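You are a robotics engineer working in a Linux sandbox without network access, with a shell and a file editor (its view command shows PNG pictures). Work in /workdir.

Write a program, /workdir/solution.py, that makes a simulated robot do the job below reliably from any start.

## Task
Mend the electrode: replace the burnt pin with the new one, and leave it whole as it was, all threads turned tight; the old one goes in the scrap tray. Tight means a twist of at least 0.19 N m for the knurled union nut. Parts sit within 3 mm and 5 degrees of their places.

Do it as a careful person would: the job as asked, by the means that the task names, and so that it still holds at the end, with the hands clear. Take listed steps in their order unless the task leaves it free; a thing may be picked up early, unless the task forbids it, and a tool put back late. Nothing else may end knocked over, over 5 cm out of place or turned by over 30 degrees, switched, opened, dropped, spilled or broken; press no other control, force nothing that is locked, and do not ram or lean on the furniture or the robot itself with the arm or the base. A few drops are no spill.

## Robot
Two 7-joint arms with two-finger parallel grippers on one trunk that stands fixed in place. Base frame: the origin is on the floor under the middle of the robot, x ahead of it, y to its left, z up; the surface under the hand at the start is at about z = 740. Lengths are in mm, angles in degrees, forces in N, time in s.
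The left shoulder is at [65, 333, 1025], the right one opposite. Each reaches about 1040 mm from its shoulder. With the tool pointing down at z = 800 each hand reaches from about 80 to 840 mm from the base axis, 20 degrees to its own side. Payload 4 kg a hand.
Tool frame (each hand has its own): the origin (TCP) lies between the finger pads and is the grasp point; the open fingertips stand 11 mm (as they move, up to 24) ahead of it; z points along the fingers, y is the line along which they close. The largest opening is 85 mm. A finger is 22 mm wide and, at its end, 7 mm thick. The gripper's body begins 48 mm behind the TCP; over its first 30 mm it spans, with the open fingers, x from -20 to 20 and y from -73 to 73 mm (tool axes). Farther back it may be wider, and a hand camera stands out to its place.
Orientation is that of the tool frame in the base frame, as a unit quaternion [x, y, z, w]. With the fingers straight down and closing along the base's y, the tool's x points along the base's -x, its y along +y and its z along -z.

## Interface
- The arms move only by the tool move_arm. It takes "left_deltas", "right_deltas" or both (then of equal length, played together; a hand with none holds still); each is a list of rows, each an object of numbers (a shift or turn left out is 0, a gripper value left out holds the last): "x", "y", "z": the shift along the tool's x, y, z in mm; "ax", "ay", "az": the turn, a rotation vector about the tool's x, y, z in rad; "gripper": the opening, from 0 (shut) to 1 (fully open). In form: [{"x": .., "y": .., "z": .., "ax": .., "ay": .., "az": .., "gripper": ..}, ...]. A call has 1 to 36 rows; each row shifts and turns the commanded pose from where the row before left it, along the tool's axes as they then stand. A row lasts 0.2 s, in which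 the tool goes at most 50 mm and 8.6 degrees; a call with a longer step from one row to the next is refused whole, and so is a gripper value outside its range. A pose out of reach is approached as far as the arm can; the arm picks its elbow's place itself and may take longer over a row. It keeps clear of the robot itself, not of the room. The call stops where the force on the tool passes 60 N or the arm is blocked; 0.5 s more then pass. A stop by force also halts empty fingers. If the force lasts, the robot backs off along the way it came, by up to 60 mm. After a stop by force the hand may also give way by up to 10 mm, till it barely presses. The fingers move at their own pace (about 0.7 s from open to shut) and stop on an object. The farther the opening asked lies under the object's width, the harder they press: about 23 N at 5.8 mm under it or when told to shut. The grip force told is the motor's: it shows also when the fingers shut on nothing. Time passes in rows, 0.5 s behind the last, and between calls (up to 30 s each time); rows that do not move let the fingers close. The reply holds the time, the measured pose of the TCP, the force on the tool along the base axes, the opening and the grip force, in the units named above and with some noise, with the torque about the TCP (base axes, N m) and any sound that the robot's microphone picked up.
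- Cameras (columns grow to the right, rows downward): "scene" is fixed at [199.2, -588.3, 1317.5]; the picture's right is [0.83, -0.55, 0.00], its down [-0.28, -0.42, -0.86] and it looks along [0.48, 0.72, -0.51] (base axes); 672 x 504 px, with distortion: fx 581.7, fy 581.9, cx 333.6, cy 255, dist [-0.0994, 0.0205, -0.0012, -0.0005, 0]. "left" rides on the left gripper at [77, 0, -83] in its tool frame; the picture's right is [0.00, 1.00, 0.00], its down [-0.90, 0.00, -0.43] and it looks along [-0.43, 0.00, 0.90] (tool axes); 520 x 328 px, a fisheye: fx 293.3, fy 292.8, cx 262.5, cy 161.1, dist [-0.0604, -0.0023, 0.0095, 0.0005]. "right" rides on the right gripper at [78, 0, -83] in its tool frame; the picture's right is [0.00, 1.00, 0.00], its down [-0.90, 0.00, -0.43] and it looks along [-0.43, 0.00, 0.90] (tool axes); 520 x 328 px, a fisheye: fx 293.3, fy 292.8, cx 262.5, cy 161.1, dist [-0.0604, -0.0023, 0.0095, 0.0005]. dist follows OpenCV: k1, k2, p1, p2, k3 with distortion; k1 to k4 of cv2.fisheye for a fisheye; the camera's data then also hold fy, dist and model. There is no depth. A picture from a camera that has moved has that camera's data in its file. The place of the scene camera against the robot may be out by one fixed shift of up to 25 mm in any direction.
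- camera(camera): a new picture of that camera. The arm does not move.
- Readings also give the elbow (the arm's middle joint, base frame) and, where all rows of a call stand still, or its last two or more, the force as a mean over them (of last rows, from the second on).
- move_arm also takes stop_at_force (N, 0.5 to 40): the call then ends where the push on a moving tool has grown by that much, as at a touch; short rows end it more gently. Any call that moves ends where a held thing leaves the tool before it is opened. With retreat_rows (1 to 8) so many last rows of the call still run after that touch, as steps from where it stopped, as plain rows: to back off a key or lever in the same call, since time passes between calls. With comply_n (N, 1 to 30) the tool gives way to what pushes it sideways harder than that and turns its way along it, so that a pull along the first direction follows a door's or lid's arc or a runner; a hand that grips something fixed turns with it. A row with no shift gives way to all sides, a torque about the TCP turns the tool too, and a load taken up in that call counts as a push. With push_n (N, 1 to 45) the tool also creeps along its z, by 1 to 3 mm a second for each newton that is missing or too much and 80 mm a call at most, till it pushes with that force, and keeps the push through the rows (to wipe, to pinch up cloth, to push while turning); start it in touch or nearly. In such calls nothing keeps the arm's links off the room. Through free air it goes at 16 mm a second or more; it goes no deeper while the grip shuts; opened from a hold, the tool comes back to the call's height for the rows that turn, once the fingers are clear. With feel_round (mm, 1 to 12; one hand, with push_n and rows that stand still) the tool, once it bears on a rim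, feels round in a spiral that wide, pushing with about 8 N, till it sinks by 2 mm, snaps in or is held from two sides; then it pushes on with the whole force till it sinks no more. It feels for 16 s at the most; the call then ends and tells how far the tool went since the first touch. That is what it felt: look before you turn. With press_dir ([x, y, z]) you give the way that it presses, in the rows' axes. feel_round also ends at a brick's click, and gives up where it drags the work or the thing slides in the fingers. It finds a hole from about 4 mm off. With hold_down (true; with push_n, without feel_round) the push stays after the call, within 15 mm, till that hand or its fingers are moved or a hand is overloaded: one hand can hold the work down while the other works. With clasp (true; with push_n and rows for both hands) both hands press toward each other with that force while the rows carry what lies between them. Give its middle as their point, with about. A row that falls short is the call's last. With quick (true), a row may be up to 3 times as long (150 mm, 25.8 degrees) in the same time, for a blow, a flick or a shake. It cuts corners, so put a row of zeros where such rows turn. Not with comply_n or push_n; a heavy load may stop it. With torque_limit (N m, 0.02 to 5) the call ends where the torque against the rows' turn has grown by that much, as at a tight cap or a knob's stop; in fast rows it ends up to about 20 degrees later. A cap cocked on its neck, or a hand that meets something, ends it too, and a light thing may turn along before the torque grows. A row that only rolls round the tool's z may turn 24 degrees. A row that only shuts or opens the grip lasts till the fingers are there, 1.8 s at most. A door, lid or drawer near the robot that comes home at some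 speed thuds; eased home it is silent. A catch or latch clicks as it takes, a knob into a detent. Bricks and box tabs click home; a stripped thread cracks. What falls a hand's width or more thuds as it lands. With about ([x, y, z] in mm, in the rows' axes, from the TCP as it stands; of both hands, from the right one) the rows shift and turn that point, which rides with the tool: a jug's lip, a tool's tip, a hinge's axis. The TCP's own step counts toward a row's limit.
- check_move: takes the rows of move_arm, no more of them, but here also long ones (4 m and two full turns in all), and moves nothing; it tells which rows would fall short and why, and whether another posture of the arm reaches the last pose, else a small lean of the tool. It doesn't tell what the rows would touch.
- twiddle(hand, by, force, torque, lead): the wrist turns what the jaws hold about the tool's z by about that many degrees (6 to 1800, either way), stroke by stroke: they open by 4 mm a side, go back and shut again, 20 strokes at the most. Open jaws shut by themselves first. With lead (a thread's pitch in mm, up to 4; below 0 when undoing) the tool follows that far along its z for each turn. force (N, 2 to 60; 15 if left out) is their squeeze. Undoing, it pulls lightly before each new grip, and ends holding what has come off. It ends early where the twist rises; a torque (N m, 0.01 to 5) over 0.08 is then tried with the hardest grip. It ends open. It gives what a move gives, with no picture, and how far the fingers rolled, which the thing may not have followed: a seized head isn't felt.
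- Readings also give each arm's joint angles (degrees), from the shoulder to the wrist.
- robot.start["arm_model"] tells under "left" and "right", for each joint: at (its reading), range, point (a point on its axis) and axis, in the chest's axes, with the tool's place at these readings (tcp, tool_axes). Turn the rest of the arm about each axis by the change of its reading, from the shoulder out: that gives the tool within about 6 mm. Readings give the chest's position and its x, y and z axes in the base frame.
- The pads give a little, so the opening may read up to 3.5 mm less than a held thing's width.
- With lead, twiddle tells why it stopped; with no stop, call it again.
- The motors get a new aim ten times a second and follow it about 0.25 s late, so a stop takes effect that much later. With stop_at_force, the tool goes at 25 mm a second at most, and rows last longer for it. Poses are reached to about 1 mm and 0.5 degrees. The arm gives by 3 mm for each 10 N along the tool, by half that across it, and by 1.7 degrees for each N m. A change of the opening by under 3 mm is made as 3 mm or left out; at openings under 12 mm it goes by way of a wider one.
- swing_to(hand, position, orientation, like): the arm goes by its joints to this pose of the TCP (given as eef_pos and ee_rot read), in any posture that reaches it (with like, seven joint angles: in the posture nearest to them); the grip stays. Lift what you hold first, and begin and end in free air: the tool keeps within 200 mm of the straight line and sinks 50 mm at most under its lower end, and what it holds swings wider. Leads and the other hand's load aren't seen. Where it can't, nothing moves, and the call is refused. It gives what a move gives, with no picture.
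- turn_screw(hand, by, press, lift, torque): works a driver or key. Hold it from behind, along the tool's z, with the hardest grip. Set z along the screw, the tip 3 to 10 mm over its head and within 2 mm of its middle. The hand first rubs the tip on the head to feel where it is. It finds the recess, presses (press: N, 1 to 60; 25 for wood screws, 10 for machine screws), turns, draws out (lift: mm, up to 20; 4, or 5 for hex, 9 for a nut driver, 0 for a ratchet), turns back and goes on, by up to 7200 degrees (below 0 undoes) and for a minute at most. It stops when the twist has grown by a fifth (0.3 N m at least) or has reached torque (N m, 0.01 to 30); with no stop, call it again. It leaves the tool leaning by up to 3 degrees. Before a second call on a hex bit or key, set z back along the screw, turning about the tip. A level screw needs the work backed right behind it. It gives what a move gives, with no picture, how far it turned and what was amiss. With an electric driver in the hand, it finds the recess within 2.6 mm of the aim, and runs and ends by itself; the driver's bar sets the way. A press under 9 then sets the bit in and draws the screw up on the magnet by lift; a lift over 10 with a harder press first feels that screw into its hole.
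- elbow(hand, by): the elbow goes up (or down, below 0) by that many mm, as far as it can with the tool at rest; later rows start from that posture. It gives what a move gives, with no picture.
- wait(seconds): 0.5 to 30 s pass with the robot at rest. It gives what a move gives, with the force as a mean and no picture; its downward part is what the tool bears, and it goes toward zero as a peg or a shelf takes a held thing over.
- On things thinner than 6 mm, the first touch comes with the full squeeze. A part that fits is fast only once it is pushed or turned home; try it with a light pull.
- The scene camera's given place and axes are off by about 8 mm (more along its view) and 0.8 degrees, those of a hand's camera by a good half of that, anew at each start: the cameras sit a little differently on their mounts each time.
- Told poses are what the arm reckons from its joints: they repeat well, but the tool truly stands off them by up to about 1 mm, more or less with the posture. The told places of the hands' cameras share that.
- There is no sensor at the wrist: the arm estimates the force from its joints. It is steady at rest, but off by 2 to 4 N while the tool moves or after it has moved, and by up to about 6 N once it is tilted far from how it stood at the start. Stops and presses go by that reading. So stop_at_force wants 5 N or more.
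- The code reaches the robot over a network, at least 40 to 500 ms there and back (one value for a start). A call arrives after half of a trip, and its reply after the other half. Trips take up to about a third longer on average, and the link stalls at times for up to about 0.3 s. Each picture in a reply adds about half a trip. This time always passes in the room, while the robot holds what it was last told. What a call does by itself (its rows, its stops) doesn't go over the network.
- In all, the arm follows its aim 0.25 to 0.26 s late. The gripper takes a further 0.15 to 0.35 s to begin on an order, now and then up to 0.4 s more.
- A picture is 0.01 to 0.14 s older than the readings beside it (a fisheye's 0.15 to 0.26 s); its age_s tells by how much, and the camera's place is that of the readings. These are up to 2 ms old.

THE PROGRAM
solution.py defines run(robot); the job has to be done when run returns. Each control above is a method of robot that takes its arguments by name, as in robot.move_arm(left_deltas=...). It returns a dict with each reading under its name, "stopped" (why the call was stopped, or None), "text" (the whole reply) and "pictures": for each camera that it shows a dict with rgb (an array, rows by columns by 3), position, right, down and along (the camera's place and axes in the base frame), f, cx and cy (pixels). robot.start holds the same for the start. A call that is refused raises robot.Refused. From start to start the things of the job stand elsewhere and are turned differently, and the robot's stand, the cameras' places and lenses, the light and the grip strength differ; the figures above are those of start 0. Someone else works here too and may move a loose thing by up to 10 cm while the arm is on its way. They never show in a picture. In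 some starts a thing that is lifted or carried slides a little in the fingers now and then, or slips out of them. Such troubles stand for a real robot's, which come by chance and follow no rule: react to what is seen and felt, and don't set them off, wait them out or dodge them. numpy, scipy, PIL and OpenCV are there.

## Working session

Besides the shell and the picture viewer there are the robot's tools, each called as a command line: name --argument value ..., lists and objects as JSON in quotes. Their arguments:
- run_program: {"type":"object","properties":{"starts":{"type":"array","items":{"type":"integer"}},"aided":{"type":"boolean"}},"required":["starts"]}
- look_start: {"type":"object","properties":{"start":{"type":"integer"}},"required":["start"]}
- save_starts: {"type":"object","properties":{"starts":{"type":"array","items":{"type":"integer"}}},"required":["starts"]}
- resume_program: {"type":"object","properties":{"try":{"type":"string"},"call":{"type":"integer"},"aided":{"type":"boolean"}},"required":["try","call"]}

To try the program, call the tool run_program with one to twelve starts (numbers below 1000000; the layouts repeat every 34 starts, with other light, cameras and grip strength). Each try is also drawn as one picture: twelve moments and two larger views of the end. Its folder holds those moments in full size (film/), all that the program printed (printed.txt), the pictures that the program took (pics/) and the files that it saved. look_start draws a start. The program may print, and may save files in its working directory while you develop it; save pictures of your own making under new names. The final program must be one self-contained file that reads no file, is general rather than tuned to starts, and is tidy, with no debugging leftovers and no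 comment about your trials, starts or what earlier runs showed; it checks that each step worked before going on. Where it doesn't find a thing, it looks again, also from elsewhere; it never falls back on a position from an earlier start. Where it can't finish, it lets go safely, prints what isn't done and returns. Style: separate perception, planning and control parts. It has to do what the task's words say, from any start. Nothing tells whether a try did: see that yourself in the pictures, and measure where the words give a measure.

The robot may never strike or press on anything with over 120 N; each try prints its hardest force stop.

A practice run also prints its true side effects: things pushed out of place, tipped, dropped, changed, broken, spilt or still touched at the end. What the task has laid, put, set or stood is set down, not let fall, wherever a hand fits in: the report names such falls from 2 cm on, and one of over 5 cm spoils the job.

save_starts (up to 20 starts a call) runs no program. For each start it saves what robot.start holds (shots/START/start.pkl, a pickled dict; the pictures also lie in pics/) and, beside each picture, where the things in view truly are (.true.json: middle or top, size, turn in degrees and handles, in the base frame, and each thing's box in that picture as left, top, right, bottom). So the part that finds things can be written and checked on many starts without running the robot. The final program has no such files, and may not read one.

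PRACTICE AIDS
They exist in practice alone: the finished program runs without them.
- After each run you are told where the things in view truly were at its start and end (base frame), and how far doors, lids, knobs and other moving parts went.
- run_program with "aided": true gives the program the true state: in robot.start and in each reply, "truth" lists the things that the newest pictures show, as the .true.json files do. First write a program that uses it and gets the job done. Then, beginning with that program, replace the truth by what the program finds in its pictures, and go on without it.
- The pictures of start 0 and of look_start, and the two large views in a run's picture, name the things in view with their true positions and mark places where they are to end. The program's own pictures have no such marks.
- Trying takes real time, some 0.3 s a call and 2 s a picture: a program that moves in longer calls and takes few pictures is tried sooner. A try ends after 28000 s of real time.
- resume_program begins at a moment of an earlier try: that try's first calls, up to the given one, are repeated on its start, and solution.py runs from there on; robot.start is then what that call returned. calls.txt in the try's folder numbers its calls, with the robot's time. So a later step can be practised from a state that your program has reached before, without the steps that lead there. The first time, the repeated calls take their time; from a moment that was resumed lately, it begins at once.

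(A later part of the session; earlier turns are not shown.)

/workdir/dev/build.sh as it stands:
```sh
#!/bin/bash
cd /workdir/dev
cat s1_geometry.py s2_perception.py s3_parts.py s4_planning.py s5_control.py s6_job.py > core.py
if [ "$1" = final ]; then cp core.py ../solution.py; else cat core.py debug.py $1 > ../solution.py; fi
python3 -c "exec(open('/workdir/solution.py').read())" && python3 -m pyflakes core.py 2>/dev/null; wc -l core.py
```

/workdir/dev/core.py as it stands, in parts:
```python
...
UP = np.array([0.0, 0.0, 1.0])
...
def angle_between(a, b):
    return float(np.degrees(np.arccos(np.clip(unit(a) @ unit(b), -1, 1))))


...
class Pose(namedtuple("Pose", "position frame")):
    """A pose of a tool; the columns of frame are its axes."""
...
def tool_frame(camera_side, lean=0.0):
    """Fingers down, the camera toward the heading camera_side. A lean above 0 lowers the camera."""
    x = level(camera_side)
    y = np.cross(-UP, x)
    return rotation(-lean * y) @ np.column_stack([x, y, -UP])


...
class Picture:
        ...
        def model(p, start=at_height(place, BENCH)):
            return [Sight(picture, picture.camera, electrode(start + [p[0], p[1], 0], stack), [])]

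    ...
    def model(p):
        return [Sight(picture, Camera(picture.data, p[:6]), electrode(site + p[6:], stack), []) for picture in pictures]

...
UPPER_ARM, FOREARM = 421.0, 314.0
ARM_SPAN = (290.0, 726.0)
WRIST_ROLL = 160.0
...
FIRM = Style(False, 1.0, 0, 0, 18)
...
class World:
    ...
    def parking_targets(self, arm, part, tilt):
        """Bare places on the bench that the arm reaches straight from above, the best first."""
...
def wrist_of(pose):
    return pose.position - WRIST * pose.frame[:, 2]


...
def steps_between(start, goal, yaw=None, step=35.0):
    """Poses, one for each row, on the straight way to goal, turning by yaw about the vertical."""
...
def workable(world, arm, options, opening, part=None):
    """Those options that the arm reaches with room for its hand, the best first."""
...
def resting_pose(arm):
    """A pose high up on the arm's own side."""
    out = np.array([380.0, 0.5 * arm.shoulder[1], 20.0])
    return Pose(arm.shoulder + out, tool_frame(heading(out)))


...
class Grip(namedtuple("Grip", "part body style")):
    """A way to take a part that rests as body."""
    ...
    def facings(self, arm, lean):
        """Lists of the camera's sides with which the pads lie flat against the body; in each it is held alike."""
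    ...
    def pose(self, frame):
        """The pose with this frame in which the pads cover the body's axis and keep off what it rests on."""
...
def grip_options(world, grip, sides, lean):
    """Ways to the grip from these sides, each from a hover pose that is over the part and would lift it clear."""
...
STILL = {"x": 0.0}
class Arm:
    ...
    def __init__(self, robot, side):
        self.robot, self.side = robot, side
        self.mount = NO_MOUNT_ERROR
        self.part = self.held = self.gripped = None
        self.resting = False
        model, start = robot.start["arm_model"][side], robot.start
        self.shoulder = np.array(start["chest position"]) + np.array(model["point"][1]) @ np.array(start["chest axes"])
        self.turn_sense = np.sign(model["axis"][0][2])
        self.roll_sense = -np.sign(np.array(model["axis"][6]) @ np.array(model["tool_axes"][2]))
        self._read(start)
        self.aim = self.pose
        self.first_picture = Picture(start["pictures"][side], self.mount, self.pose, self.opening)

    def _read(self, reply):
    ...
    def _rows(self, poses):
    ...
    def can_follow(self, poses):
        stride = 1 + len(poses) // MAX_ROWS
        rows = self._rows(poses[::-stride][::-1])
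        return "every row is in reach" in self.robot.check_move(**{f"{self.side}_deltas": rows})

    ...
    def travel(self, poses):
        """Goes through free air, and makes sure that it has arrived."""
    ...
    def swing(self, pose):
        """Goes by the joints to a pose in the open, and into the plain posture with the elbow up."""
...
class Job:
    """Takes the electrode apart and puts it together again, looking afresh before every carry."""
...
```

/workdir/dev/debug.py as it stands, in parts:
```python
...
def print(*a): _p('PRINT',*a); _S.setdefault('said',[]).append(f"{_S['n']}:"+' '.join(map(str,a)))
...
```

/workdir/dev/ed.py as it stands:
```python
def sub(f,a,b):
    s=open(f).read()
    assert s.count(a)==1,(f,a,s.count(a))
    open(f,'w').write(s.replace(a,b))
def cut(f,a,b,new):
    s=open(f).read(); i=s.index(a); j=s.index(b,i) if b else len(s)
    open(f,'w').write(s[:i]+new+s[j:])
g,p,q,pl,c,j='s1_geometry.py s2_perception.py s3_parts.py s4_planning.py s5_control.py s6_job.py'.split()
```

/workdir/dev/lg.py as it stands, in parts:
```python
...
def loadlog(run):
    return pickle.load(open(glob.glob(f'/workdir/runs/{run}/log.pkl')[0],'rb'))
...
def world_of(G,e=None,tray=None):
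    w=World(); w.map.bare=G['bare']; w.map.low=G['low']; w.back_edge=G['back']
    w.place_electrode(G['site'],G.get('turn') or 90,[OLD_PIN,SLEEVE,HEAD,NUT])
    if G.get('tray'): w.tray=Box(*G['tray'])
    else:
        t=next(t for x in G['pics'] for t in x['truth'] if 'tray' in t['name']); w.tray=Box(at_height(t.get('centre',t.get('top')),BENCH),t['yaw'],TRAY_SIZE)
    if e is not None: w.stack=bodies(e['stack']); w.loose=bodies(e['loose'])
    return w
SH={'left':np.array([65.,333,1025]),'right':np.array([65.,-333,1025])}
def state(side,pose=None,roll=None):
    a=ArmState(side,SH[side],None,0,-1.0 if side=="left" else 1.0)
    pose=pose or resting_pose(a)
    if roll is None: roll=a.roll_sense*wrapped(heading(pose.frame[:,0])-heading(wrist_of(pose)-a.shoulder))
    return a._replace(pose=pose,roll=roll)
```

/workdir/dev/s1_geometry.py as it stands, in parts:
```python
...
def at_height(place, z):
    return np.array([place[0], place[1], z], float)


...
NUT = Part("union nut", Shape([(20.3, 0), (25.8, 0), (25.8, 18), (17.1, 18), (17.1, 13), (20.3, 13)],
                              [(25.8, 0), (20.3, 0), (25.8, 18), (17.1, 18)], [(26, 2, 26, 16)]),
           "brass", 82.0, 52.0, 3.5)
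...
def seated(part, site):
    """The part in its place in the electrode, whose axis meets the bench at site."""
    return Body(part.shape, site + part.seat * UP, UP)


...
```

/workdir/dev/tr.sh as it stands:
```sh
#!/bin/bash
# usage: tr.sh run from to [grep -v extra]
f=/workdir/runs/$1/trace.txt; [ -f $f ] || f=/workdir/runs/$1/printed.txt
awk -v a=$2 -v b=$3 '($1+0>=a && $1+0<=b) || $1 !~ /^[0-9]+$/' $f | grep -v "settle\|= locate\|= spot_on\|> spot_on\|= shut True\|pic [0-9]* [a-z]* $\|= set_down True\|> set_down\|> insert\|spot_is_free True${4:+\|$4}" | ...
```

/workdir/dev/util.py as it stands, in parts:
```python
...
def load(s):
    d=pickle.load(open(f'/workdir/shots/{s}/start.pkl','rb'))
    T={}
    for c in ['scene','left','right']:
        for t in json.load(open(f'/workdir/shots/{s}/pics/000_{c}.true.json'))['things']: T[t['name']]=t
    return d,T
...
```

run_program --starts '[34,35,36,37,38,39,40,41,42,43,44,45]'

```text
start 34: the program ran to its end; ended at 630 s after 352 calls; force stops 0; side effects: none; picture: runs/020_start34/film.png
truly, at the start (base frame, mm): new pin middle [616.0, 214.0, 772.0], turned -110.0 degrees; copper head middle [640.0, 100.0, 848.0], turned -90.0 degrees; knurled union nut middle [640.0, 100.0, 831.0], turned -90.0 degrees; burnt pin middle [640.0, 100.0, 848.0], turned -90.0 degrees; tray top [651.0, -235.0, 744.0], turned -89.0 degrees; scrap tray middle [651.0, -235.0, 755.0], turned -89.0 degrees
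truly, at the end (base frame, mm): new pin middle [640.0, 100.0, 848.0], turned -120.0 degrees; copper head middle [640.0, 100.0, 848.0], turned -89.0 degrees; knurled union nut middle [640.0, 100.0, 831.0], turned -128.0 degrees; burnt pin middle [653.0, -238.0, 776.0], turned -98.0 degrees; tray top [651.0, -235.0, 744.0], turned -89.0 degrees; blue pad middle [620.0, 400.0, 744.0], turned -86.0 degrees

start 35: the program ran to its end; ended at 631 s after 322 calls; force stops 0; side effects: none; picture: runs/020_start35/film.png
truly, at the start (base frame, mm): new pin middle [556.0, 134.0, 772.0], turned 6.0 degrees; copper head middle [640.0, 0.0, 848.0], turned -90.0 degrees; knurled union nut middle [640.0, 0.0, 831.0], turned -90.0 degrees; burnt pin middle [640.0, 0.0, 848.0], turned -90.0 degrees; tray top [521.0, -290.0, 744.0], turned -85.0 degrees; scrap tray middle [521.0, -290.0, 755.0], turned -85.0 degrees; blue pad middle [620.0, 300.0, 744.0], turned -86.0 degrees
truly, at the end (base frame, mm): new pin middle [640.0, 0.0, 848.0], turned -21.0 degrees; copper head middle [640.0, 0.0, 848.0], turned -68.0 degrees; knurled union nut middle [640.0, 0.0, 831.0], turned -126.0 degrees; burnt pin middle [525.0, -292.0, 776.0], turned -96.0 degrees; tray top [521.0, -290.0, 744.0], turned -85.0 degrees; scrap tray middle [521.0, -290.0, 755.0], turned -85.0 degrees; blue pad middle [620.0, 300.0, 744.0], turned -86.0 degrees
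Trying again, because the copper head is no longer where it was.

start 36: the program ran to its end; ended at 656 s after 321 calls; force stops 0; side effects: none; picture: runs/020_start36/film.png
truly, at the start (base frame, mm): new pin middle [536.0, 236.0, 780.0], turned 106.0 degrees; copper head middle [690.0, 50.0, 848.0], turned -90.0 degrees; knurled union nut middle [690.0, 50.0, 831.0], turned -90.0 degrees; burnt pin middle [690.0, 50.0, 848.0], turned -90.0 degrees; tray top [612.0, -216.0, 744.0], turned -61.0 degrees; blue pad middle [577.0, 222.0, 744.0], turned -80.0 degrees; scrap tray middle [612.0, -216.0, 755.0], turned -61.0 degrees
truly, at the end (base frame, mm): new pin middle [690.0, 50.0, 848.0], turned 76.0 degrees; copper head middle [690.0, 50.0, 848.0], turned -90.0 degrees; knurled union nut middle [690.0, 50.0, 831.0], turned 149.0 degrees; burnt pin middle [614.0, -217.0, 776.0], turned -90.0 degrees; tray top [612.0, -216.0, 744.0], turned -61.0 degrees; blue pad middle [577.0, 222.0, 744.0], turned -80.0 degrees; scrap tray middle [612.0, -216.0, 755.0], turned -61.0 degrees

start 37: the program ran to its end; ended at 211 s after 144 calls; force stops 0; side effects: none; picture: runs/020_start37/film.png
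truly, at the start (base frame, mm): new pin middle [550.0, 465.0, 772.0], turned 15.0 degrees; copper head middle [690.0, 50.0, 848.0], turned -90.0 degrees; knurled union nut middle [690.0, 50.0, 831.0], turned -90.0 degrees; burnt pin middle [690.0, 50.0, 848.0], turned -90.0 degrees; tray top [726.0, -288.0, 744.0], turned -118.0 degrees
truly, at the end (base frame, mm): new pin middle [550.0, 465.0, 772.0], turned 15.0 degrees; copper head middle [690.0, 50.0, 848.0], turned -90.0 degrees; knurled union nut middle [690.0, 50.0, 831.0], turned -90.0 degrees; burnt pin middle [690.0, 50.0, 848.0], turned -90.0 degrees; tray top [726.0, -288.0, 744.0], turned -118.0 degrees; blue pad middle [670.0, 350.0, 744.0], turned -86.0 degrees
Trying again, because no hand can take the union nut from where it is.
Trying again, because no hand can take the union nut from where it is.
Trying again, because no hand can take the union nut from where it is.
Trying again, because no hand can take the union nut from where it is.
Trying again, because no hand can take the union nut from where it is.
Trying again, because no hand can take the union nut from where it is.
Trying again, because no hand can take the union nut from where it is.
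Trying again, because no hand can take the union nut from where it is.
Trying again, because no hand can take the union nut from where it is.
Trying again, because no hand can take the union nut from where it is.
Trying again, because no hand can take the union nut from where it is.
Trying again, because no hand can take the union nut from where it is.
Trying again, because no hand can take the union nut from where it is.
Trying again, because no hand can take the union nut from where it is.
Trying again, because no hand can take the union nut from where it is.
Trying again, because no hand can take the union nut from where it is.
Trying again, because no hand can take the union nut from where it is.
Trying again, because no hand can take the union nut from where it is.
Trying again, because no hand can take the union nut from where it is.
Trying again, because no hand can take the union nut from where it is.
Stopped, because a step does not work out. Not done: take off the union nut; take off the copper head; take off the sleeve; put the burnt pin in the scrap tray; set the new pin in the holder; put the sleeve back; put the copper head back; do the union nut up tight; see that the burnt pin is still in the tray.

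start 38: the program ran to its end; ended at 639 s after 313 calls; force stops 0; side effects: none; picture: runs/020_start38/film.png
truly, at the start (base frame, mm): new pin middle [642.0, 310.0, 772.0], turned 16.0 degrees; copper head middle [640.0, -100.0, 848.0], turned -90.0 degrees; knurled union nut middle [640.0, -100.0, 831.0], turned -90.0 degrees; burnt pin middle [640.0, -100.0, 848.0], turned -90.0 degrees; tray top [585.0, -300.0, 744.0], turned -64.0 degrees; scrap tray middle [585.0, -300.0, 755.0], turned -64.0 degrees
truly, at the end (base frame, mm): new pin middle [640.0, -99.0, 848.0], turned -19.0 degrees; insulating sleeve middle [640.0, -99.0, 849.0], turned -131.0 degrees; copper head middle [640.0, -99.0, 848.0], turned -70.0 degrees; knurled union nut middle [640.0, -100.0, 831.0], turned -167.0 degrees; burnt pin middle [588.0, -300.0, 776.0], turned -89.0 degrees; tray top [585.0, -300.0, 744.0], turned -64.0 degrees; scrap tray middle [585.0, -300.0, 755.0], turned -64.0 degrees

start 39: the program ran to its end; ended at 635 s after 353 calls; force stops 0; side effects: none; picture: runs/020_start39/film.png
truly, at the start (base frame, mm): new pin middle [701.0, 321.0, 772.0], turned 25.0 degrees; copper head middle [640.0, 100.0, 848.0], turned -90.0 degrees; knurled union nut middle [640.0, 100.0, 831.0], turned -90.0 degrees; burnt pin middle [640.0, 100.0, 848.0], turned -90.0 degrees; tray top [566.0, -229.0, 744.0], turned -68.0 degrees; scrap tray middle [566.0, -229.0, 755.0], turned -68.0 degrees
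truly, at the end (base frame, mm): new pin middle [640.0, 100.0, 848.0], turned -15.0 degrees; copper head middle [640.0, 100.0, 848.0], turned -63.0 degrees; knurled union nut middle [640.0, 100.0, 831.0], turned -108.0 degrees; burnt pin middle [571.0, -233.0, 776.0], turned -110.0 degrees; tray top [566.0, -229.0, 744.0], turned -68.0 degrees; blue pad middle [620.0, 400.0, 744.0], turned -86.0 degrees; scrap tray middle [566.0, -229.0, 755.0], turned -68.0 degrees
Trying again, because the copper head slipped out of the fingers.

start 40: the program ran to its end; ended at 781 s after 333 calls; force stops 0; side effects: none; picture: runs/020_start40/film.png
truly, at the start (base frame, mm): new pin middle [545.0, 176.0, 772.0], turned -79.0 degrees; copper head middle [640.0, 0.0, 848.0], turned -90.0 degrees; knurled union nut middle [640.0, 0.0, 831.0], turned -90.0 degrees; burnt pin middle [640.0, 0.0, 848.0], turned -90.0 degrees; tray top [610.0, -227.0, 744.0], turned -112.0 degrees; scrap tray middle [610.0, -227.0, 755.0], turned -112.0 degrees
truly, at the end (base frame, mm): new pin middle [640.0, 1.0, 848.0], turned -111.0 degrees; copper head middle [640.0, 0.0, 848.0], turned -109.0 degrees; knurled union nut middle [640.0, 0.0, 831.0], turned -130.0 degrees; burnt pin middle [611.0, -229.0, 776.0], turned -89.0 degrees; tray top [610.0, -227.0, 744.0], turned -112.0 degrees; blue pad middle [620.0, 300.0, 744.0], turned -86.0 degrees; scrap tray middle [610.0, -227.0, 755.0], turned -112.0 degrees
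Trying again, because the union nut is no longer where it was.

start 41: the program ran to its end; ended at 596 s after 317 calls; force stops 0; side effects: none; picture: runs/020_start41/film.png
truly, at the start (base frame, mm): new pin middle [652.0, 212.0, 772.0], turned 35.0 degrees; copper head middle [640.0, 50.0, 848.0], turned -90.0 degrees; knurled union nut middle [640.0, 50.0, 831.0], turned -90.0 degrees; burnt pin middle [640.0, 50.0, 848.0], turned -90.0 degrees; tray top [586.0, -264.0, 744.0], turned -100.0 degrees; scrap tray middle [586.0, -264.0, 755.0], turned -100.0 degrees
truly, at the end (base frame, mm): new pin middle [640.0, 50.0, 848.0], turned 0.0 degrees; copper head middle [640.0, 50.0, 848.0], turned -71.0 degrees; knurled union nut middle [640.0, 50.0, 831.0], turned -132.0 degrees; burnt pin middle [588.0, -267.0, 776.0], turned -96.0 degrees; tray top [586.0, -264.0, 744.0], turned -100.0 degrees; blue pad middle [620.0, 350.0, 744.0], turned -86.0 degrees; scrap tray middle [586.0, -264.0, 755.0], turned -100.0 degrees

start 42: the program ran to its end; ended at 675 s after 330 calls; force stops 0; side effects: none; picture: runs/020_start42/film.png
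truly, at the start (base frame, mm): new pin middle [485.0, 218.0, 752.0], turned 111.0 degrees; copper head middle [640.0, 100.0, 848.0], turned -90.0 degrees; knurled union nut middle [640.0, 100.0, 831.0], turned -90.0 degrees; burnt pin middle [640.0, 100.0, 848.0], turned -90.0 degrees; tray top [602.0, -187.0, 744.0], turned -114.0 degrees; blue pad middle [555.0, 284.0, 744.0], turned -69.0 degrees; scrap tray middle [602.0, -187.0, 755.0], turned -114.0 degrees; leaflet middle [834.0, 182.0, 873.0], turned -78.0 degrees
truly, at the end (base frame, mm): new pin middle [640.0, 100.0, 848.0], turned -104.0 degrees; copper head middle [640.0, 100.0, 848.0], turned -89.0 degrees; knurled union nut middle [640.0, 100.0, 831.0], turned -129.0 degrees; burnt pin middle [603.0, -190.0, 776.0], turned -92.0 degrees; tray top [602.0, -187.0, 744.0], turned -114.0 degrees; blue pad middle [555.0, 284.0, 744.0], turned -69.0 degrees

start 43: the program ran to its end; ended at 575 s after 304 calls; force stops 0; side effects: none; picture: runs/020_start43/film.png
truly, at the start (base frame, mm): new pin middle [735.0, 181.0, 772.0], turned -52.0 degrees; copper head middle [640.0, 50.0, 848.0], turned -90.0 degrees; knurled union nut middle [640.0, 50.0, 831.0], turned -90.0 degrees; burnt pin middle [640.0, 50.0, 848.0], turned -90.0 degrees; tray top [578.0, -176.0, 744.0], turned -82.0 degrees; scrap tray middle [578.0, -176.0, 755.0], turned -82.0 degrees
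truly, at the end (base frame, mm): new pin middle [640.0, 50.0, 848.0], turned -46.0 degrees; copper head middle [639.0, 50.0, 848.0], turned -90.0 degrees; knurled union nut middle [640.0, 50.0, 831.0], turned -152.0 degrees; burnt pin middle [580.0, -176.0, 776.0], turned -88.0 degrees; tray top [578.0, -176.0, 744.0], turned -82.0 degrees; blue pad middle [620.0, 350.0, 744.0], turned -86.0 degrees

start 44: the program ran to its end; ended at 670 s after 305 calls; force stops 0; side effects: none; picture: runs/020_start44/film.png
truly, at the start (base frame, mm): new pin middle [523.0, 155.0, 772.0], turned -165.0 degrees; copper head middle [640.0, 100.0, 848.0], turned -90.0 degrees; knurled union nut middle [640.0, 100.0, 831.0], turned -90.0 degrees; burnt pin middle [640.0, 100.0, 848.0], turned -90.0 degrees; tray top [544.0, -112.0, 744.0], turned -79.0 degrees; scrap tray middle [544.0, -112.0, 755.0], turned -79.0 degrees
truly, at the end (base frame, mm): new pin middle [640.0, 101.0, 848.0], turned -167.0 degrees; copper head middle [640.0, 101.0, 848.0], turned -70.0 degrees; knurled union nut middle [640.0, 100.0, 831.0], turned -85.0 degrees; burnt pin middle [547.0, -112.0, 776.0], turned -109.0 degrees; tray top [544.0, -112.0, 744.0], turned -79.0 degrees; blue pad middle [620.0, 400.0, 744.0], turned -86.0 degrees

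start 45: the program ran to its end; ended at 801 s after 416 calls; force stops 0; side effects: none; picture: runs/020_start45/film.png
truly, at the start (base frame, mm): new pin middle [563.0, 252.0, 772.0], turned -130.0 degrees; copper head middle [690.0, 50.0, 848.0], turned -90.0 degrees; knurled union nut middle [690.0, 50.0, 831.0], turned -90.0 degrees; burnt pin middle [690.0, 50.0, 848.0], turned -90.0 degrees; tray top [771.0, -257.0, 744.0], turned -98.0 degrees
truly, at the end (base frame, mm): new pin middle [690.0, 50.0, 848.0], turned -143.0 degrees; copper head middle [690.0, 50.0, 848.0], turned -166.0 degrees; knurled union nut middle [690.0, 50.0, 831.0], turned 170.0 degrees; burnt pin middle [772.0, -263.0, 776.0], turned -95.0 degrees; tray top [771.0, -257.0, 744.0], turned -98.0 degrees; blue pad middle [670.0, 350.0, 744.0], turned -86.0 degrees
Trying again, because the copper head is no longer where it was.
Trying again, because the copper head slipped out of the fingers.
```

```bash
cd /workdir/dev; cat > stop.py <<'EOF'

ATTEMPTS=2
EOF
./build.sh stop.py
```

```text
1791 core.py
```

run_program --starts '[37]' --aided true

```text
start 37: the program ran to its end; ended at 90 s after 54 calls; force stops 0; side effects: none; picture: runs/021_start37/film.png
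truly, at the start (base frame, mm): new pin middle [550.0, 465.0, 772.0], turned 15.0 degrees; copper head middle [690.0, 50.0, 848.0], turned -90.0 degrees; knurled union nut middle [690.0, 50.0, 831.0], turned -90.0 degrees; burnt pin middle [690.0, 50.0, 848.0], turned -90.0 degrees; tray top [726.0, -288.0, 744.0], turned -118.0 degrees
truly, at the end (base frame, mm): new pin middle [550.0, 465.0, 772.0], turned 15.0 degrees; copper head middle [690.0, 50.0, 848.0], turned -90.0 degrees; knurled union nut middle [690.0, 50.0, 831.0], turned -90.0 degrees; burnt pin middle [690.0, 50.0, 848.0], turned -90.0 degrees; tray top [726.0, -288.0, 744.0], turned -118.0 degrees; blue pad middle [670.0, 350.0, 744.0], turned -86.0 degrees
 the union nut from where it is. 50:Trying again, because no hand can take the union nut from where it is. 54:Stopped, because a step does not work out. Not done: take off the union nut; take off the copper head; take off the sleeve; put the burnt pin in the scrap tray; set the new pin in the holder; put the sleeve back; put the copper head back; do the union nut up tight; see that the burnt pin is still in the tray.
```

View /workdir/runs/020_start37/film.png

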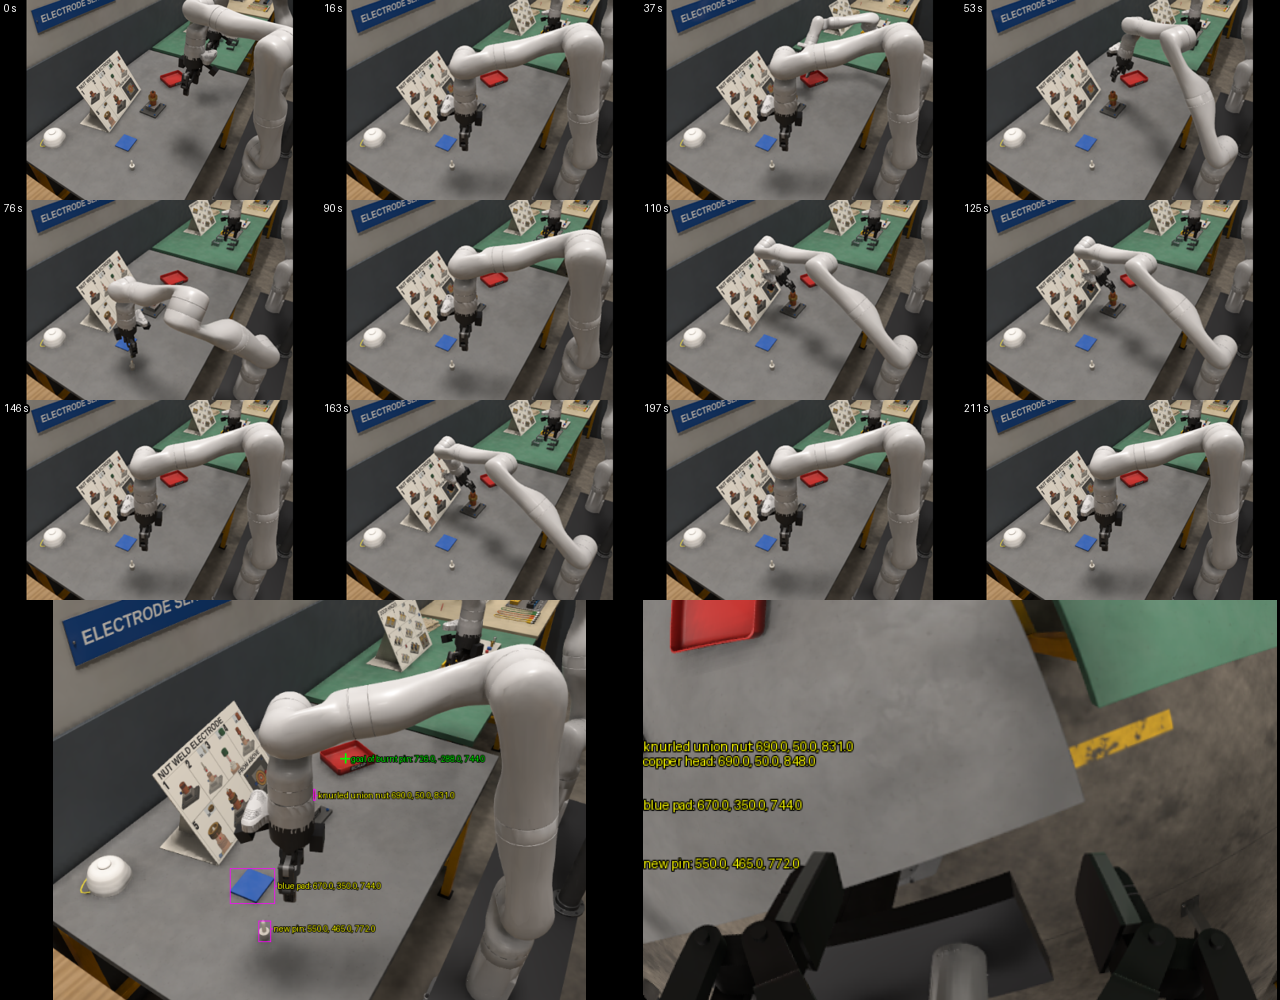

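```bash
cd /workdir/dev; ./tr.sh 021_start37 0 60 | cut -c1-200 | tail -32; cat > t20.py <<'EOF'
from lg import *
import sys
G=loadlog(sys.argv[1]); e=G['pics'][-1]; w=world_of(G,e); print(G['arms'],w.site)
w.stack[NUT]=seated(NUT,w.site)
for side in ('left','right'):
    a=state(side); a=a._replace(shoulder=G['arms'][side][0]); a=a._replace(pose=resting_pose(a))
    g=Grip(NUT,w.stack[NUT],FIRM)
    os=grip_options(w,g,g.facings(a,0)[0],0)
    o=os[0]; print(side,o.hover.position,o.low.position,np.linalg.norm(wrist_of(o.hover)-a.shoulder),np.linalg.norm(wrist_of(o.low)-a.shoulder),len(workable(w,a,os,70,NUT)),len(w.parking_targets(a,NUT,0)))
EOF
python3 t20.py 021_start37; for r in ../runs/01[4-9]*; do python3 - $r <<'EOF'
import pickle,sys,numpy as np
G=pickle.load(open(sys.argv[1]+'/log.pkl','rb'))
s=G['site']; print(sys.argv[1][8:],s.round(),G['arms']['left'][0].round(),round(min(np.linalg.norm([*(s-v[0])[:2],918+310-v[0][2]]) for v in G['arms'].values())))
EOF
done | sort -k9 -n | awk '{print $NF,$0}' | sort -n | tail -12
```

```text
 23 39.2 = calibrate ([1.39,1.95,-2.91,-0.22,0.22,0.22],[689.92,49.36,740.23],0.76) 
 23 39.2 > true_camera left
 26 47.4 = swing None p=[440.3,-503.3,1044.8] F=[-1.7,-1.9,3.2] T=-0.07 w=85.3 j7=0.8 
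 28 51.6 = reach O(low=[651.2,52.2,990.1] side=-4 lean=-15) left j=[22,40,-11,60,15,66,-30] 
 31 54.2 = reach O(low=[632,32.9,912.1] side=16 lean=-42) left j=[58,41,24,90,37,32,-87] 
 34 59.8 = reach O(low=[652,127.6,941.8] side=-64 lean=-42) left j=[-31,53,-62,89,19,32,43] 
 37 62.8 = reach O(low=[689.9,49.4,925.2] side=-84 lean=-0) left j=[18,66,-39,21,36,96,52] 
 38 62.8 = calibrate ([-1.74,4.92,7.13,-0.13,0.1,0.03],[691.43,51.29,739.28],0.77) 
 38 62.8 = find_part [(0.66,B(mid=[545.7,468.9,772] tilt=0.0 hd=178))] [('ew pin',[550,465,772],0,15.0)]
 38 62.8 = find_part [0] [('ew pin',[550,465,772],0,15.0)]
 38 62.8 = find_part [(0.46,B(mid=[660,81.1,752] tilt=90.0 hd=-79))] [('ew pin',[550,465,772],0,15.0)]
 38 62.8 = find_part [0] [('ew pin',[550,465,772],0,15.0)]
 38 62.8 > locate new pin
 40 69.6 = reach O(low=[545.7,468.9,910] side=-5 lean=-0) left j=[-34,37,-31,85,20,62,3] 
 41 69.6 = find_part [(0.72,B(mid=[550.7,465.6,772] tilt=0.0 hd=11))] [('ew pin',[550,465,772],0,15.0)]
 43 74.6 = reach O(low=[550.7,465.6,892] side=-125 lean=-0) left j=[-46,49,-59,85,44,70,105] 
 44 74.6 = confirm_loose (0.73,B(mid=[550.8,465.6,772] tilt=0.0 hd=-9)) [('ew pin',[550,465,772],0,15.0)]
 44 74.6 = survey True 
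 44 74.6 > locate union nut
 46 79.1 = reach O(low=[668.7,17.6,921.6] side=-124 lean=24) left j=[28,64,-39,33,57,94,75] 
 47 79.1 = find_on_electrode (0.83,B(mid=[691.4,51.3,831] tilt=0.0 hd=0)) [('on nut',[690,50,831],0,-90.0)]
 47 79.1 PRINT Trying again,because no hand can take the union nut from where it is.
 47 79.1 > locate union nut
 49 81.0 = reach O(low=[668.7,17.6,921.6] side=-124 lean=24) left j=[28,64,-39,33,57,94,75] 
 50 81.0 = find_on_electrode (0.83,B(mid=[691.4,51.3,830.8] tilt=0.0 hd=0)) [('on nut',[690,50,831],0,-90.0)]
 50 81.0 PRINT Trying again,because no hand can take the union nut from where it is.
 50 81.0 > withdraw
 50 81.0 > free_hand left
 51 82.9 = creep True p=[668.3,17.8,930.3] F=[-1.7,0.1,1.6] T=-0.06 w=85.3 j7=76.5 
 54 90.4 = swing None p=[435.9,499.8,1044.6] F=[-1.1,0.4,0.7] T=0.10 w=85.3 j7=0.5 
 54 90.4 PRINT Stopped,because a step does not work out. Not done: take off the union nut; take off the copper head; take off the sleeve; put the burnt pin in the scrap tray; set the new pin in the ho
 54 90.4 > withdraw
{'left': (array([  55.86656,  333.5224 , 1024.9    ]), np.float64(-1.0)), 'right': (array([  60.33416, -335.47592, 1024.9    ]), np.float64(1.0))} [691.43387942  51.2930844  739.28192819]
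left [691.43387942  51.2930844  924.07249339] [691.43387942  51.2930844  845.57249339] 726.1902891789864 707.583567245048 0 8
right [691.43387942  51.2930844  924.07249339] [691.43387942  51.2930844  845.57249339] 769.1750454931687 751.6331679395113 0 8
719 014_start11 [689.  50. 740.] [  60.  335. 1025.] 719
720 018_start13 [689.  50. 740.] [  60.  336. 1025.] 720
720 019_start13 [689.  50. 740.] [  60.  336. 1025.] 720
721 014_start20 [690.  51. 740.] [  60.  335. 1025.] 721
721 015_start28 [690.  50. 740.] [  60.  336. 1024.] 721
721 015_start31 [689.  49. 739.] [  59.  335. 1025.] 721
721 016_start2 [690.  51. 740.] [  60.  335. 1025.] 721
721 016_start28 [690.  50. 740.] [  60.  336. 1024.] 721
721 016_start31 [689.  50. 738.] [  59.  335. 1025.] 721
721 018_start31 [689.  49. 739.] [  59.  335. 1025.] 721
723 014_start3 [690.  49. 740.] [  58.  335. 1025.] 723
724 014_start12 [691. -50. 739.] [  63.  335. 1025.] 724
```

save_starts --starts '[1022,1023,1031,1032,1033,1040,1048,1051,1056,1057,1065,1066,1067,1074,1082,1085,1090,1091,1099,1100]'

```text
shots/1022: start.pkl, pics/000_scene.true.json, pics/000_right.true.json, pics/000_left.true.json
shots/1023: start.pkl, pics/000_scene.true.json, pics/000_right.true.json, pics/000_left.true.json
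shots/1031: start.pkl, pics/000_scene.true.json, pics/000_right.true.json, pics/000_left.true.json
shots/1032: start.pkl, pics/000_scene.true.json, pics/000_right.true.json, pics/000_left.true.json
shots/1033: start.pkl, pics/000_scene.true.json, pics/000_right.true.json, pics/000_left.true.json
shots/1040: start.pkl, pics/000_scene.true.json, pics/000_right.true.json, pics/000_left.true.json
shots/1048: start.pkl, pics/000_scene.true.json, pics/000_right.true.json, pics/000_left.true.json
shots/1051: start.pkl, pics/000_scene.true.json, pics/000_right.true.json, pics/000_left.true.json
shots/1056: start.pkl, pics/000_scene.true.json, pics/000_right.true.json, pics/000_left.true.json
shots/1057: start.pkl, pics/000_scene.true.json, pics/000_right.true.json, pics/000_left.true.json
shots/1065: start.pkl, pics/000_scene.true.json, pics/000_right.true.json, pics/000_left.true.json
shots/1066: start.pkl, pics/000_scene.true.json, pics/000_right.true.json, pics/000_left.true.json
shots/1067: start.pkl, pics/000_scene.true.json, pics/000_right.true.json, pics/000_left.true.json
shots/1074: start.pkl, pics/000_scene.true.json, pics/000_right.true.json, pics/000_left.true.json
shots/1082: start.pkl, pics/000_scene.true.json, pics/000_right.true.json, pics/000_left.true.json
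shots/1085: start.pkl, pics/000_scene.true.json, pics/000_right.true.json, pics/000_left.true.json
shots/1090: start.pkl, pics/000_scene.true.json, pics/000_right.true.json, pics/000_left.true.json
shots/1091: start.pkl, pics/000_scene.true.json, pics/000_right.true.json, pics/000_left.true.json
shots/1099: start.pkl, pics/000_scene.true.json, pics/000_right.true.json, pics/000_left.true.json
shots/1100: start.pkl, pics/000_scene.true.json, pics/000_right.true.json, pics/000_left.true.json
```

```bash
cd /workdir/dev; cat > x2.py <<'EOF'

def run(robot):
    job=Job(robot); arm=job.arms[0]
    for a in job.arms: a.swing(resting_pose(a.state))
    m=robot.start['arm_model']['left']; P=np.array(m['point']); print(P.round(1).tolist(), m['tcp'])
    start=Pose(np.array([640.,100,1000]),tool_frame(-20))
    arm.travel(steps_between(arm.aim,start))
    for x in range(660,720,3):
        goal=Pose(np.array([x,100.,1000]),tool_frame(-20))
        ok=arm.can_follow(steps_between(arm.aim,goal))
        span=np.linalg.norm(wrist_of(goal)-arm.shoulder)
        if not ok: print(x,round(span,1),robot.check_move(left_deltas=arm._rows([goal]))[:200]); break
        rep=robot.move_arm(left_deltas=arm._rows([goal])+[STILL]*2); arm._read(rep); arm.aim=goal
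        print(x,round(span,1),rep['left_joint angles'][3],(arm.pose.position-goal.position).round(1),round(angle_between(arm.pose.frame[:,2],-UP),1),rep['left_ft_force'])
EOF
cat core.py x2.py > ../solution.py
```

```text
(no output)
```

run_program --starts '[37,0]' --aided true

```text
start 37: the program crashed; ended at 44 s after 35 calls; force stops 0; side effects: none; picture: runs/023_start37/film.png
truly, at the start (base frame, mm): new pin middle [550.0, 465.0, 772.0], turned 15.0 degrees; copper head middle [690.0, 50.0, 848.0], turned -90.0 degrees; knurled union nut middle [690.0, 50.0, 831.0], turned -90.0 degrees; burnt pin middle [690.0, 50.0, 848.0], turned -90.0 degrees; tray top [726.0, -288.0, 744.0], turned -118.0 degrees
truly, at the end (base frame, mm): new pin middle [550.0, 465.0, 772.0], turned 15.0 degrees; copper head middle [690.0, 50.0, 848.0], turned -90.0 degrees; knurled union nut middle [690.0, 50.0, 831.0], turned -90.0 degrees; burnt pin middle [690.0, 50.0, 848.0], turned -90.0 degrees; tray top [726.0, -288.0, 744.0], turned -118.0 degrees; leaflet middle [920.0, 149.0, 873.0], turned -80.0 degrees; blue pad middle [670.0, 350.0, 744.0], turned -86.0 degrees
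[[60.0, 330.0, -128.4], [56.0, 333.6, 0.0], [82.7, 372.8, 205.1], [111.2, 402.1, 411.5], [292.7, 299.6, 418.6], [386.3, 250.2, 421.5], [386.5, 249.9, 254.1]] [386.7, 249.8, 112.0]
660 707.7 34.2 [0.3 0.7 0. ] 0.1 [-1.4, 0.0, 0.3]
663 710.2 32.7 [0.3 0.1 0.2] 0.2 [-1.3, 0.5, -0.1]
666 712.8 31.4 [0.1 0.7 0.2] 0.1 [-1.9, -0.1, 0.0]
669 715.4 30.0 [-0.3  0.1 -0.3] 0.1 [-2.4, 0.5, 0.0]
672 717.9 28.3 [0.  0.4 0. ] 0.2 [-2.1, -0.3, -0.6]
675 720.5 26.5 [ 0.3  0.3 -0.3] 0.1 [-1.4, 0.7, 0.3]
678 723.1 25.2 [-0.4  0.6 -0.2] 0.2 [-1.7, 0.6, 0.3]
681 725.7 22.8 [-0.1  0.7  0.3] 0.1 [-1.4, 0.6, 0.6]
684 728.3 20.7 [-0.2 -0.1  0.4] 0.2 [-2.0, -0.6, 1.2]
687 730.9 18.2 [ 0.2  0.1 -0.1] 0.1 [-0.7, 0.1, 1.6]
690 733.4 15.6 [-0.4 -0.2  0.1] 0.1 [-0.8, -0.3, 1.6]
693 736.0 12.8 [-0.4  0.3  0.1] 0.1 [-0.8, 0.0, 1.2]
696 738.6 7.3 [-0.1  0.   0.2] 0.2 [-1.1, 0.3, 0.7]
699 741.2 3.1 [-0.8  0.3  0. ] 0.3 [-1.7, -0.1, 0.8]
702 743.8 1.1 [-1.8 -0.1 -0.4] 0.5 [-1.1, -0.3, 0.5]
Traceback (most recent call last):
  File "solution.py", line 1803, in run
    if not ok: print(x,round(span,1),robot.check_move(left_deltas=arm._rows([goal]))[:200]); break
                                     ~~~~~~~~~~~~~~~~~~~~~~~~~~~~~~~~~~~~~~~~~~~~~~~^^^^^^
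KeyError: slice(None, 200, None)

start 0: the program crashed; ended at 44 s after 35 calls; force stops 0; side effects: none; picture: runs/023_start0/film.png
truly, at the start (base frame, mm): new pin middle [616.0, 214.0, 772.0], turned -110.0 degrees; copper head middle [640.0, 100.0, 848.0], turned -90.0 degrees; knurled union nut middle [640.0, 100.0, 831.0], turned -90.0 degrees; burnt pin middle [640.0, 100.0, 848.0], turned -90.0 degrees; tray top [651.0, -235.0, 744.0], turned -89.0 degrees; blue pad middle [620.0, 400.0, 744.0], turned -86.0 degrees
truly, at the end (base frame, mm): new pin middle [616.0, 214.0, 772.0], turned -110.0 degrees; copper head middle [640.0, 100.0, 848.0], turned -90.0 degrees; knurled union nut middle [640.0, 100.0, 831.0], turned -90.0 degrees; burnt pin middle [640.0, 100.0, 848.0], turned -90.0 degrees; tray top [651.0, -235.0, 744.0], turned -89.0 degrees; leaflet middle [914.0, -17.0, 873.0], turned -89.0 degrees; blue pad middle [620.0, 400.0, 744.0], turned -86.0 degrees; scrap tray middle [651.0, -235.0, 755.0], turned -89.0 degrees
[[60.0, 330.0, -128.4], [64.5, 332.9, 0.0], [117.4, 262.1, 191.0], [166.7, 182.2, 379.4], [363.4, 248.5, 359.1], [462.5, 284.8, 350.1], [462.5, 284.7, 182.7]] [462.5, 284.8, 40.6]
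660 700.3 34.1 [ 0.1  0.2 -0.4] 0.1 [0.3, 0.2, 0.3]
663 702.8 32.9 [-0.2 -0.1 -0.3] 0.1 [-0.2, 0.6, 0.3]
666 705.4 31.7 [-0.3  0.5 -0.3] 0.1 [-0.1, 0.1, -0.6]
669 707.9 30.3 [-0.7 -0.1 -1.1] 0.1 [0.7, 0.3, 1.1]
672 710.5 28.4 [-0.5 -0.2 -0.7] 0.1 [0.6, 0.3, 1.2]
675 713.1 26.5 [ 0.  -0.2 -1. ] 0.1 [0.5, 0.2, 1.3]
678 715.6 25.0 [-0.3  0.5 -0.9] 0.1 [1.1, 0.0, 1.6]
681 718.2 23.0 [-0.2  0.7 -0.6] 0.1 [1.1, -0.6, 0.6]
684 720.8 20.7 [ 0.   0.3 -0.7] 0.1 [0.8, 0.2, 0.9]
687 723.4 19.0 [-0.8  0.  -0.9] 0.1 [1.0, -0.3, 0.4]
690 725.9 16.1 [-0.6  0.  -1.3] 0.1 [0.5, -0.5, -0.3]
693 728.5 12.5 [-0.4  0.1 -0.7] 0.1 [0.6, -1.2, -0.1]
696 731.1 7.3 [ 0.  -0.3 -0.9] 0.1 [-0.3, -1.2, -0.1]
699 733.7 2.2 [-0.8  0.3 -1.2] 0.2 [-0.3, -1.1, 0.4]
702 736.3 1.8 [-3.4  0.3 -0.7] 0.3 [-0.4, -0.4, 1.0]
Traceback (most recent call last):
  File "solution.py", line 1803, in run
    if not ok: print(x,round(span,1),robot.check_move(left_deltas=arm._rows([goal]))[:200]); break
                                     ~~~~~~~~~~~~~~~~~~~~~~~~~~~~~~~~~~~~~~~~~~~~~~~^^^^^^
KeyError: slice(None, 200, None)
```

```bash
cd /workdir/dev; python3 - <<'EOF'
import pickle,glob,numpy as np
R=[]
for f in sorted(glob.glob('/workdir/shots/*/start.pkl'),key=lambda f:int(f.split('/')[3])):
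    s=pickle.load(open(f,'rb')); row=[int(f.split('/')[3])]
    for side in('left','right'):
        m=s['arm_model'][side]; P=np.array(m['point']); sh=np.array(s['chest position'])+P[1]@np.array(s['chest axes'])
        row+=[*sh, np.linalg.norm(P[3]-P[1]), np.linalg.norm(P[5]-P[3]), np.linalg.norm(np.array(m['tcp'])-P[5])]
    row+=[*s['chest position'],np.degrees(s['chest axes'][0][1])]
    R.append(row)
R=np.array(R); np.set_printoptions(suppress=True,linewidth=200,precision=1)
print(len(R)); print(R.mean(0)); print(R.std(0)); print(R.min(0)); print(R.max(0)); print(R[-20:])
EOF
```

```text
54
[ 403.2   59.8  334.7 1024.8  420.8  314.4  309.5   59.9 -334.9 1024.8  420.8  314.4  309.5   -0.    -0.  1024.8    0. ]
[504.5   1.8   2.    0.1   0.    0.    0.    2.1   1.1   0.1   0.    0.    0.    0.1   0.1   0.1   0. ]
[   0.    56.2  326.5 1024.5  420.7  314.3  309.5   56.2 -335.6 1024.5  420.7  314.4  309.5   -0.1   -0.2 1024.5    0. ]
[1100.    64.4  335.5 1025.   420.9  314.5  309.5   65.1 -327.7 1025.   420.9  314.5  309.5    0.2    0.2 1025.     0. ]
[[1022.    57.7  334.7 1024.8  420.9  314.4  309.5   62.9 -334.7 1024.8  420.8  314.4  309.5    0.1   -0.1 1024.8    0. ]
 [1023.    59.7  335.4 1024.8  420.8  314.4  309.5   60.1 -335.4 1024.8  420.8  314.4  309.5   -0.    -0.  1024.8    0. ]
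 [1031.    59.4  335.1 1024.8  420.7  314.5  309.5   59.8 -335.6 1024.8  420.8  314.4  309.5    0.    -0.2 1024.8    0. ]
 [1032.    60.4  335.4 1024.7  420.8  314.4  309.5   58.3 -335.1 1024.7  420.8  314.5  309.5   -0.     0.  1024.7    0. ]
 [1033.    58.9  335.3 1024.8  420.8  314.4  309.5   59.2 -335.2 1024.8  420.8  314.5  309.5    0.2    0.1 1024.8    0. ]
 [1040.    59.3  335.2 1024.6  420.8  314.5  309.5   60.3 -335.5 1024.6  420.8  314.4  309.5    0.    -0.1 1024.6    0. ]
 [1048.    59.7  335.4 1024.7  420.8  314.5  309.5   60.8 -335.3 1024.7  420.8  314.5  309.5    0.1    0.  1024.7    0. ]
 [1051.    57.4  334.7 1024.7  420.8  314.4  309.5   59.8 -335.5 1024.7  420.8  314.5  309.5   -0.1   -0.1 1024.7    0. ]
 [1056.    58.9  335.3 1024.9  420.8  314.5  309.5   59.  -335.3 1024.9  420.8  314.4  309.5    0.     0.  1024.9    0. ]
 [1057.    58.9  335.3 1024.7  420.8  314.5  309.5   60.5 -335.4 1024.7  420.7  314.4  309.5    0.1    0.  1024.7    0. ]
 [1065.    58.   335.  1025.   420.7  314.4  309.5   59.6 -335.5 1025.   420.8  314.4  309.5   -0.1   -0.1 1025.     0. ]
 [1066.    58.9  335.2 1024.8  420.8  314.5  309.5   58.8 -335.3 1024.8  420.8  314.5  309.5   -0.    -0.1 1024.8    0. ]
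 [1067.    58.8  335.1 1024.7  420.8  314.4  309.5   61.3 -335.4 1024.7  420.8  314.5  309.5    0.    -0.2 1024.7    0. ]
 [1074.    60.4  335.5 1024.9  420.7  314.5  309.5   58.8 -335.1 1024.9  420.8  314.5  309.5   -0.     0.1 1024.9    0. ]
 [1082.    60.2  335.5 1024.8  420.7  314.5  309.5   58.2 -334.9 1024.8  420.8  314.4  309.5    0.1    0.1 1024.8    0. ]
 [1085.    58.4  335.2 1024.8  420.8  314.4  309.5   63.1 -334.4 1024.8  420.8  314.4  309.5   -0.1    0.  1024.8    0. ]
 [1090.    57.5  334.8 1025.   420.8  314.4  309.5   63.  -334.5 1025.   420.8  314.5  309.5    0.     0.  1025.     0. ]
 [1091.    64.   326.5 1024.7  420.9  314.4  309.5   63.3 -334.1 1024.7  420.8  314.4  309.5    0.     0.1 1024.7    0. ]
 [1099.    59.2  335.3 1024.7  420.8  314.3  309.5   58.4 -335.1 1024.7  420.8  314.5  309.5    0.    -0.  1024.7    0. ]
 [1100.    59.1  335.2 1024.8  420.7  314.4  309.5   58.7 -335.3 1024.8  420.8  314.4  309.5   -0.1   -0.1 1024.8    0. ]]
```

```bash
cd /workdir/dev; cat > /tmp/e.py <<'EOF'
from ed import *
sub(c,'''        self.shoulder = np.array(start["chest position"]) + np.array(model["point"][1]) @ np.array(start["chest axes"])
''','''        on_first_axis = at_height(model["point"][0], model["point"][1][2])
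        self.shoulder = np.array(start["chest position"]) + on_first_axis @ np.array(start["chest axes"])
''')
sub(pl,"ARM_SPAN = (290.0, 726.0)","ARM_SPAN = (290.0, UPPER_ARM + FOREARM - 6.0)")
sub('lg.py',"SH={'left':np.array([65.,333,1025]),'right':np.array([65.,-333,1025])}","SH={'left':np.array([60.,330,1025]),'right':np.array([60.,-330,1025])}")
EOF
PYTHONPATH=. python3 /tmp/e.py; ./build.sh; python3 - <<'EOF'
import pickle,glob,numpy as np
S=set()
for f in glob.glob('/workdir/shots/*/start.pkl'):
    s=pickle.load(open(f,'rb'))
    S|={tuple(np.round([*s['arm_model'][h]['point'][0][:2],s['arm_model'][h]['point'][1][2]],0)) for h in('left','right')}
print(S)
EOF
```

```text
1792 core.py
{(np.float64(60.0), np.float64(-330.0), np.float64(0.0)), (np.float64(60.0), np.float64(330.0), np.float64(0.0))}
```

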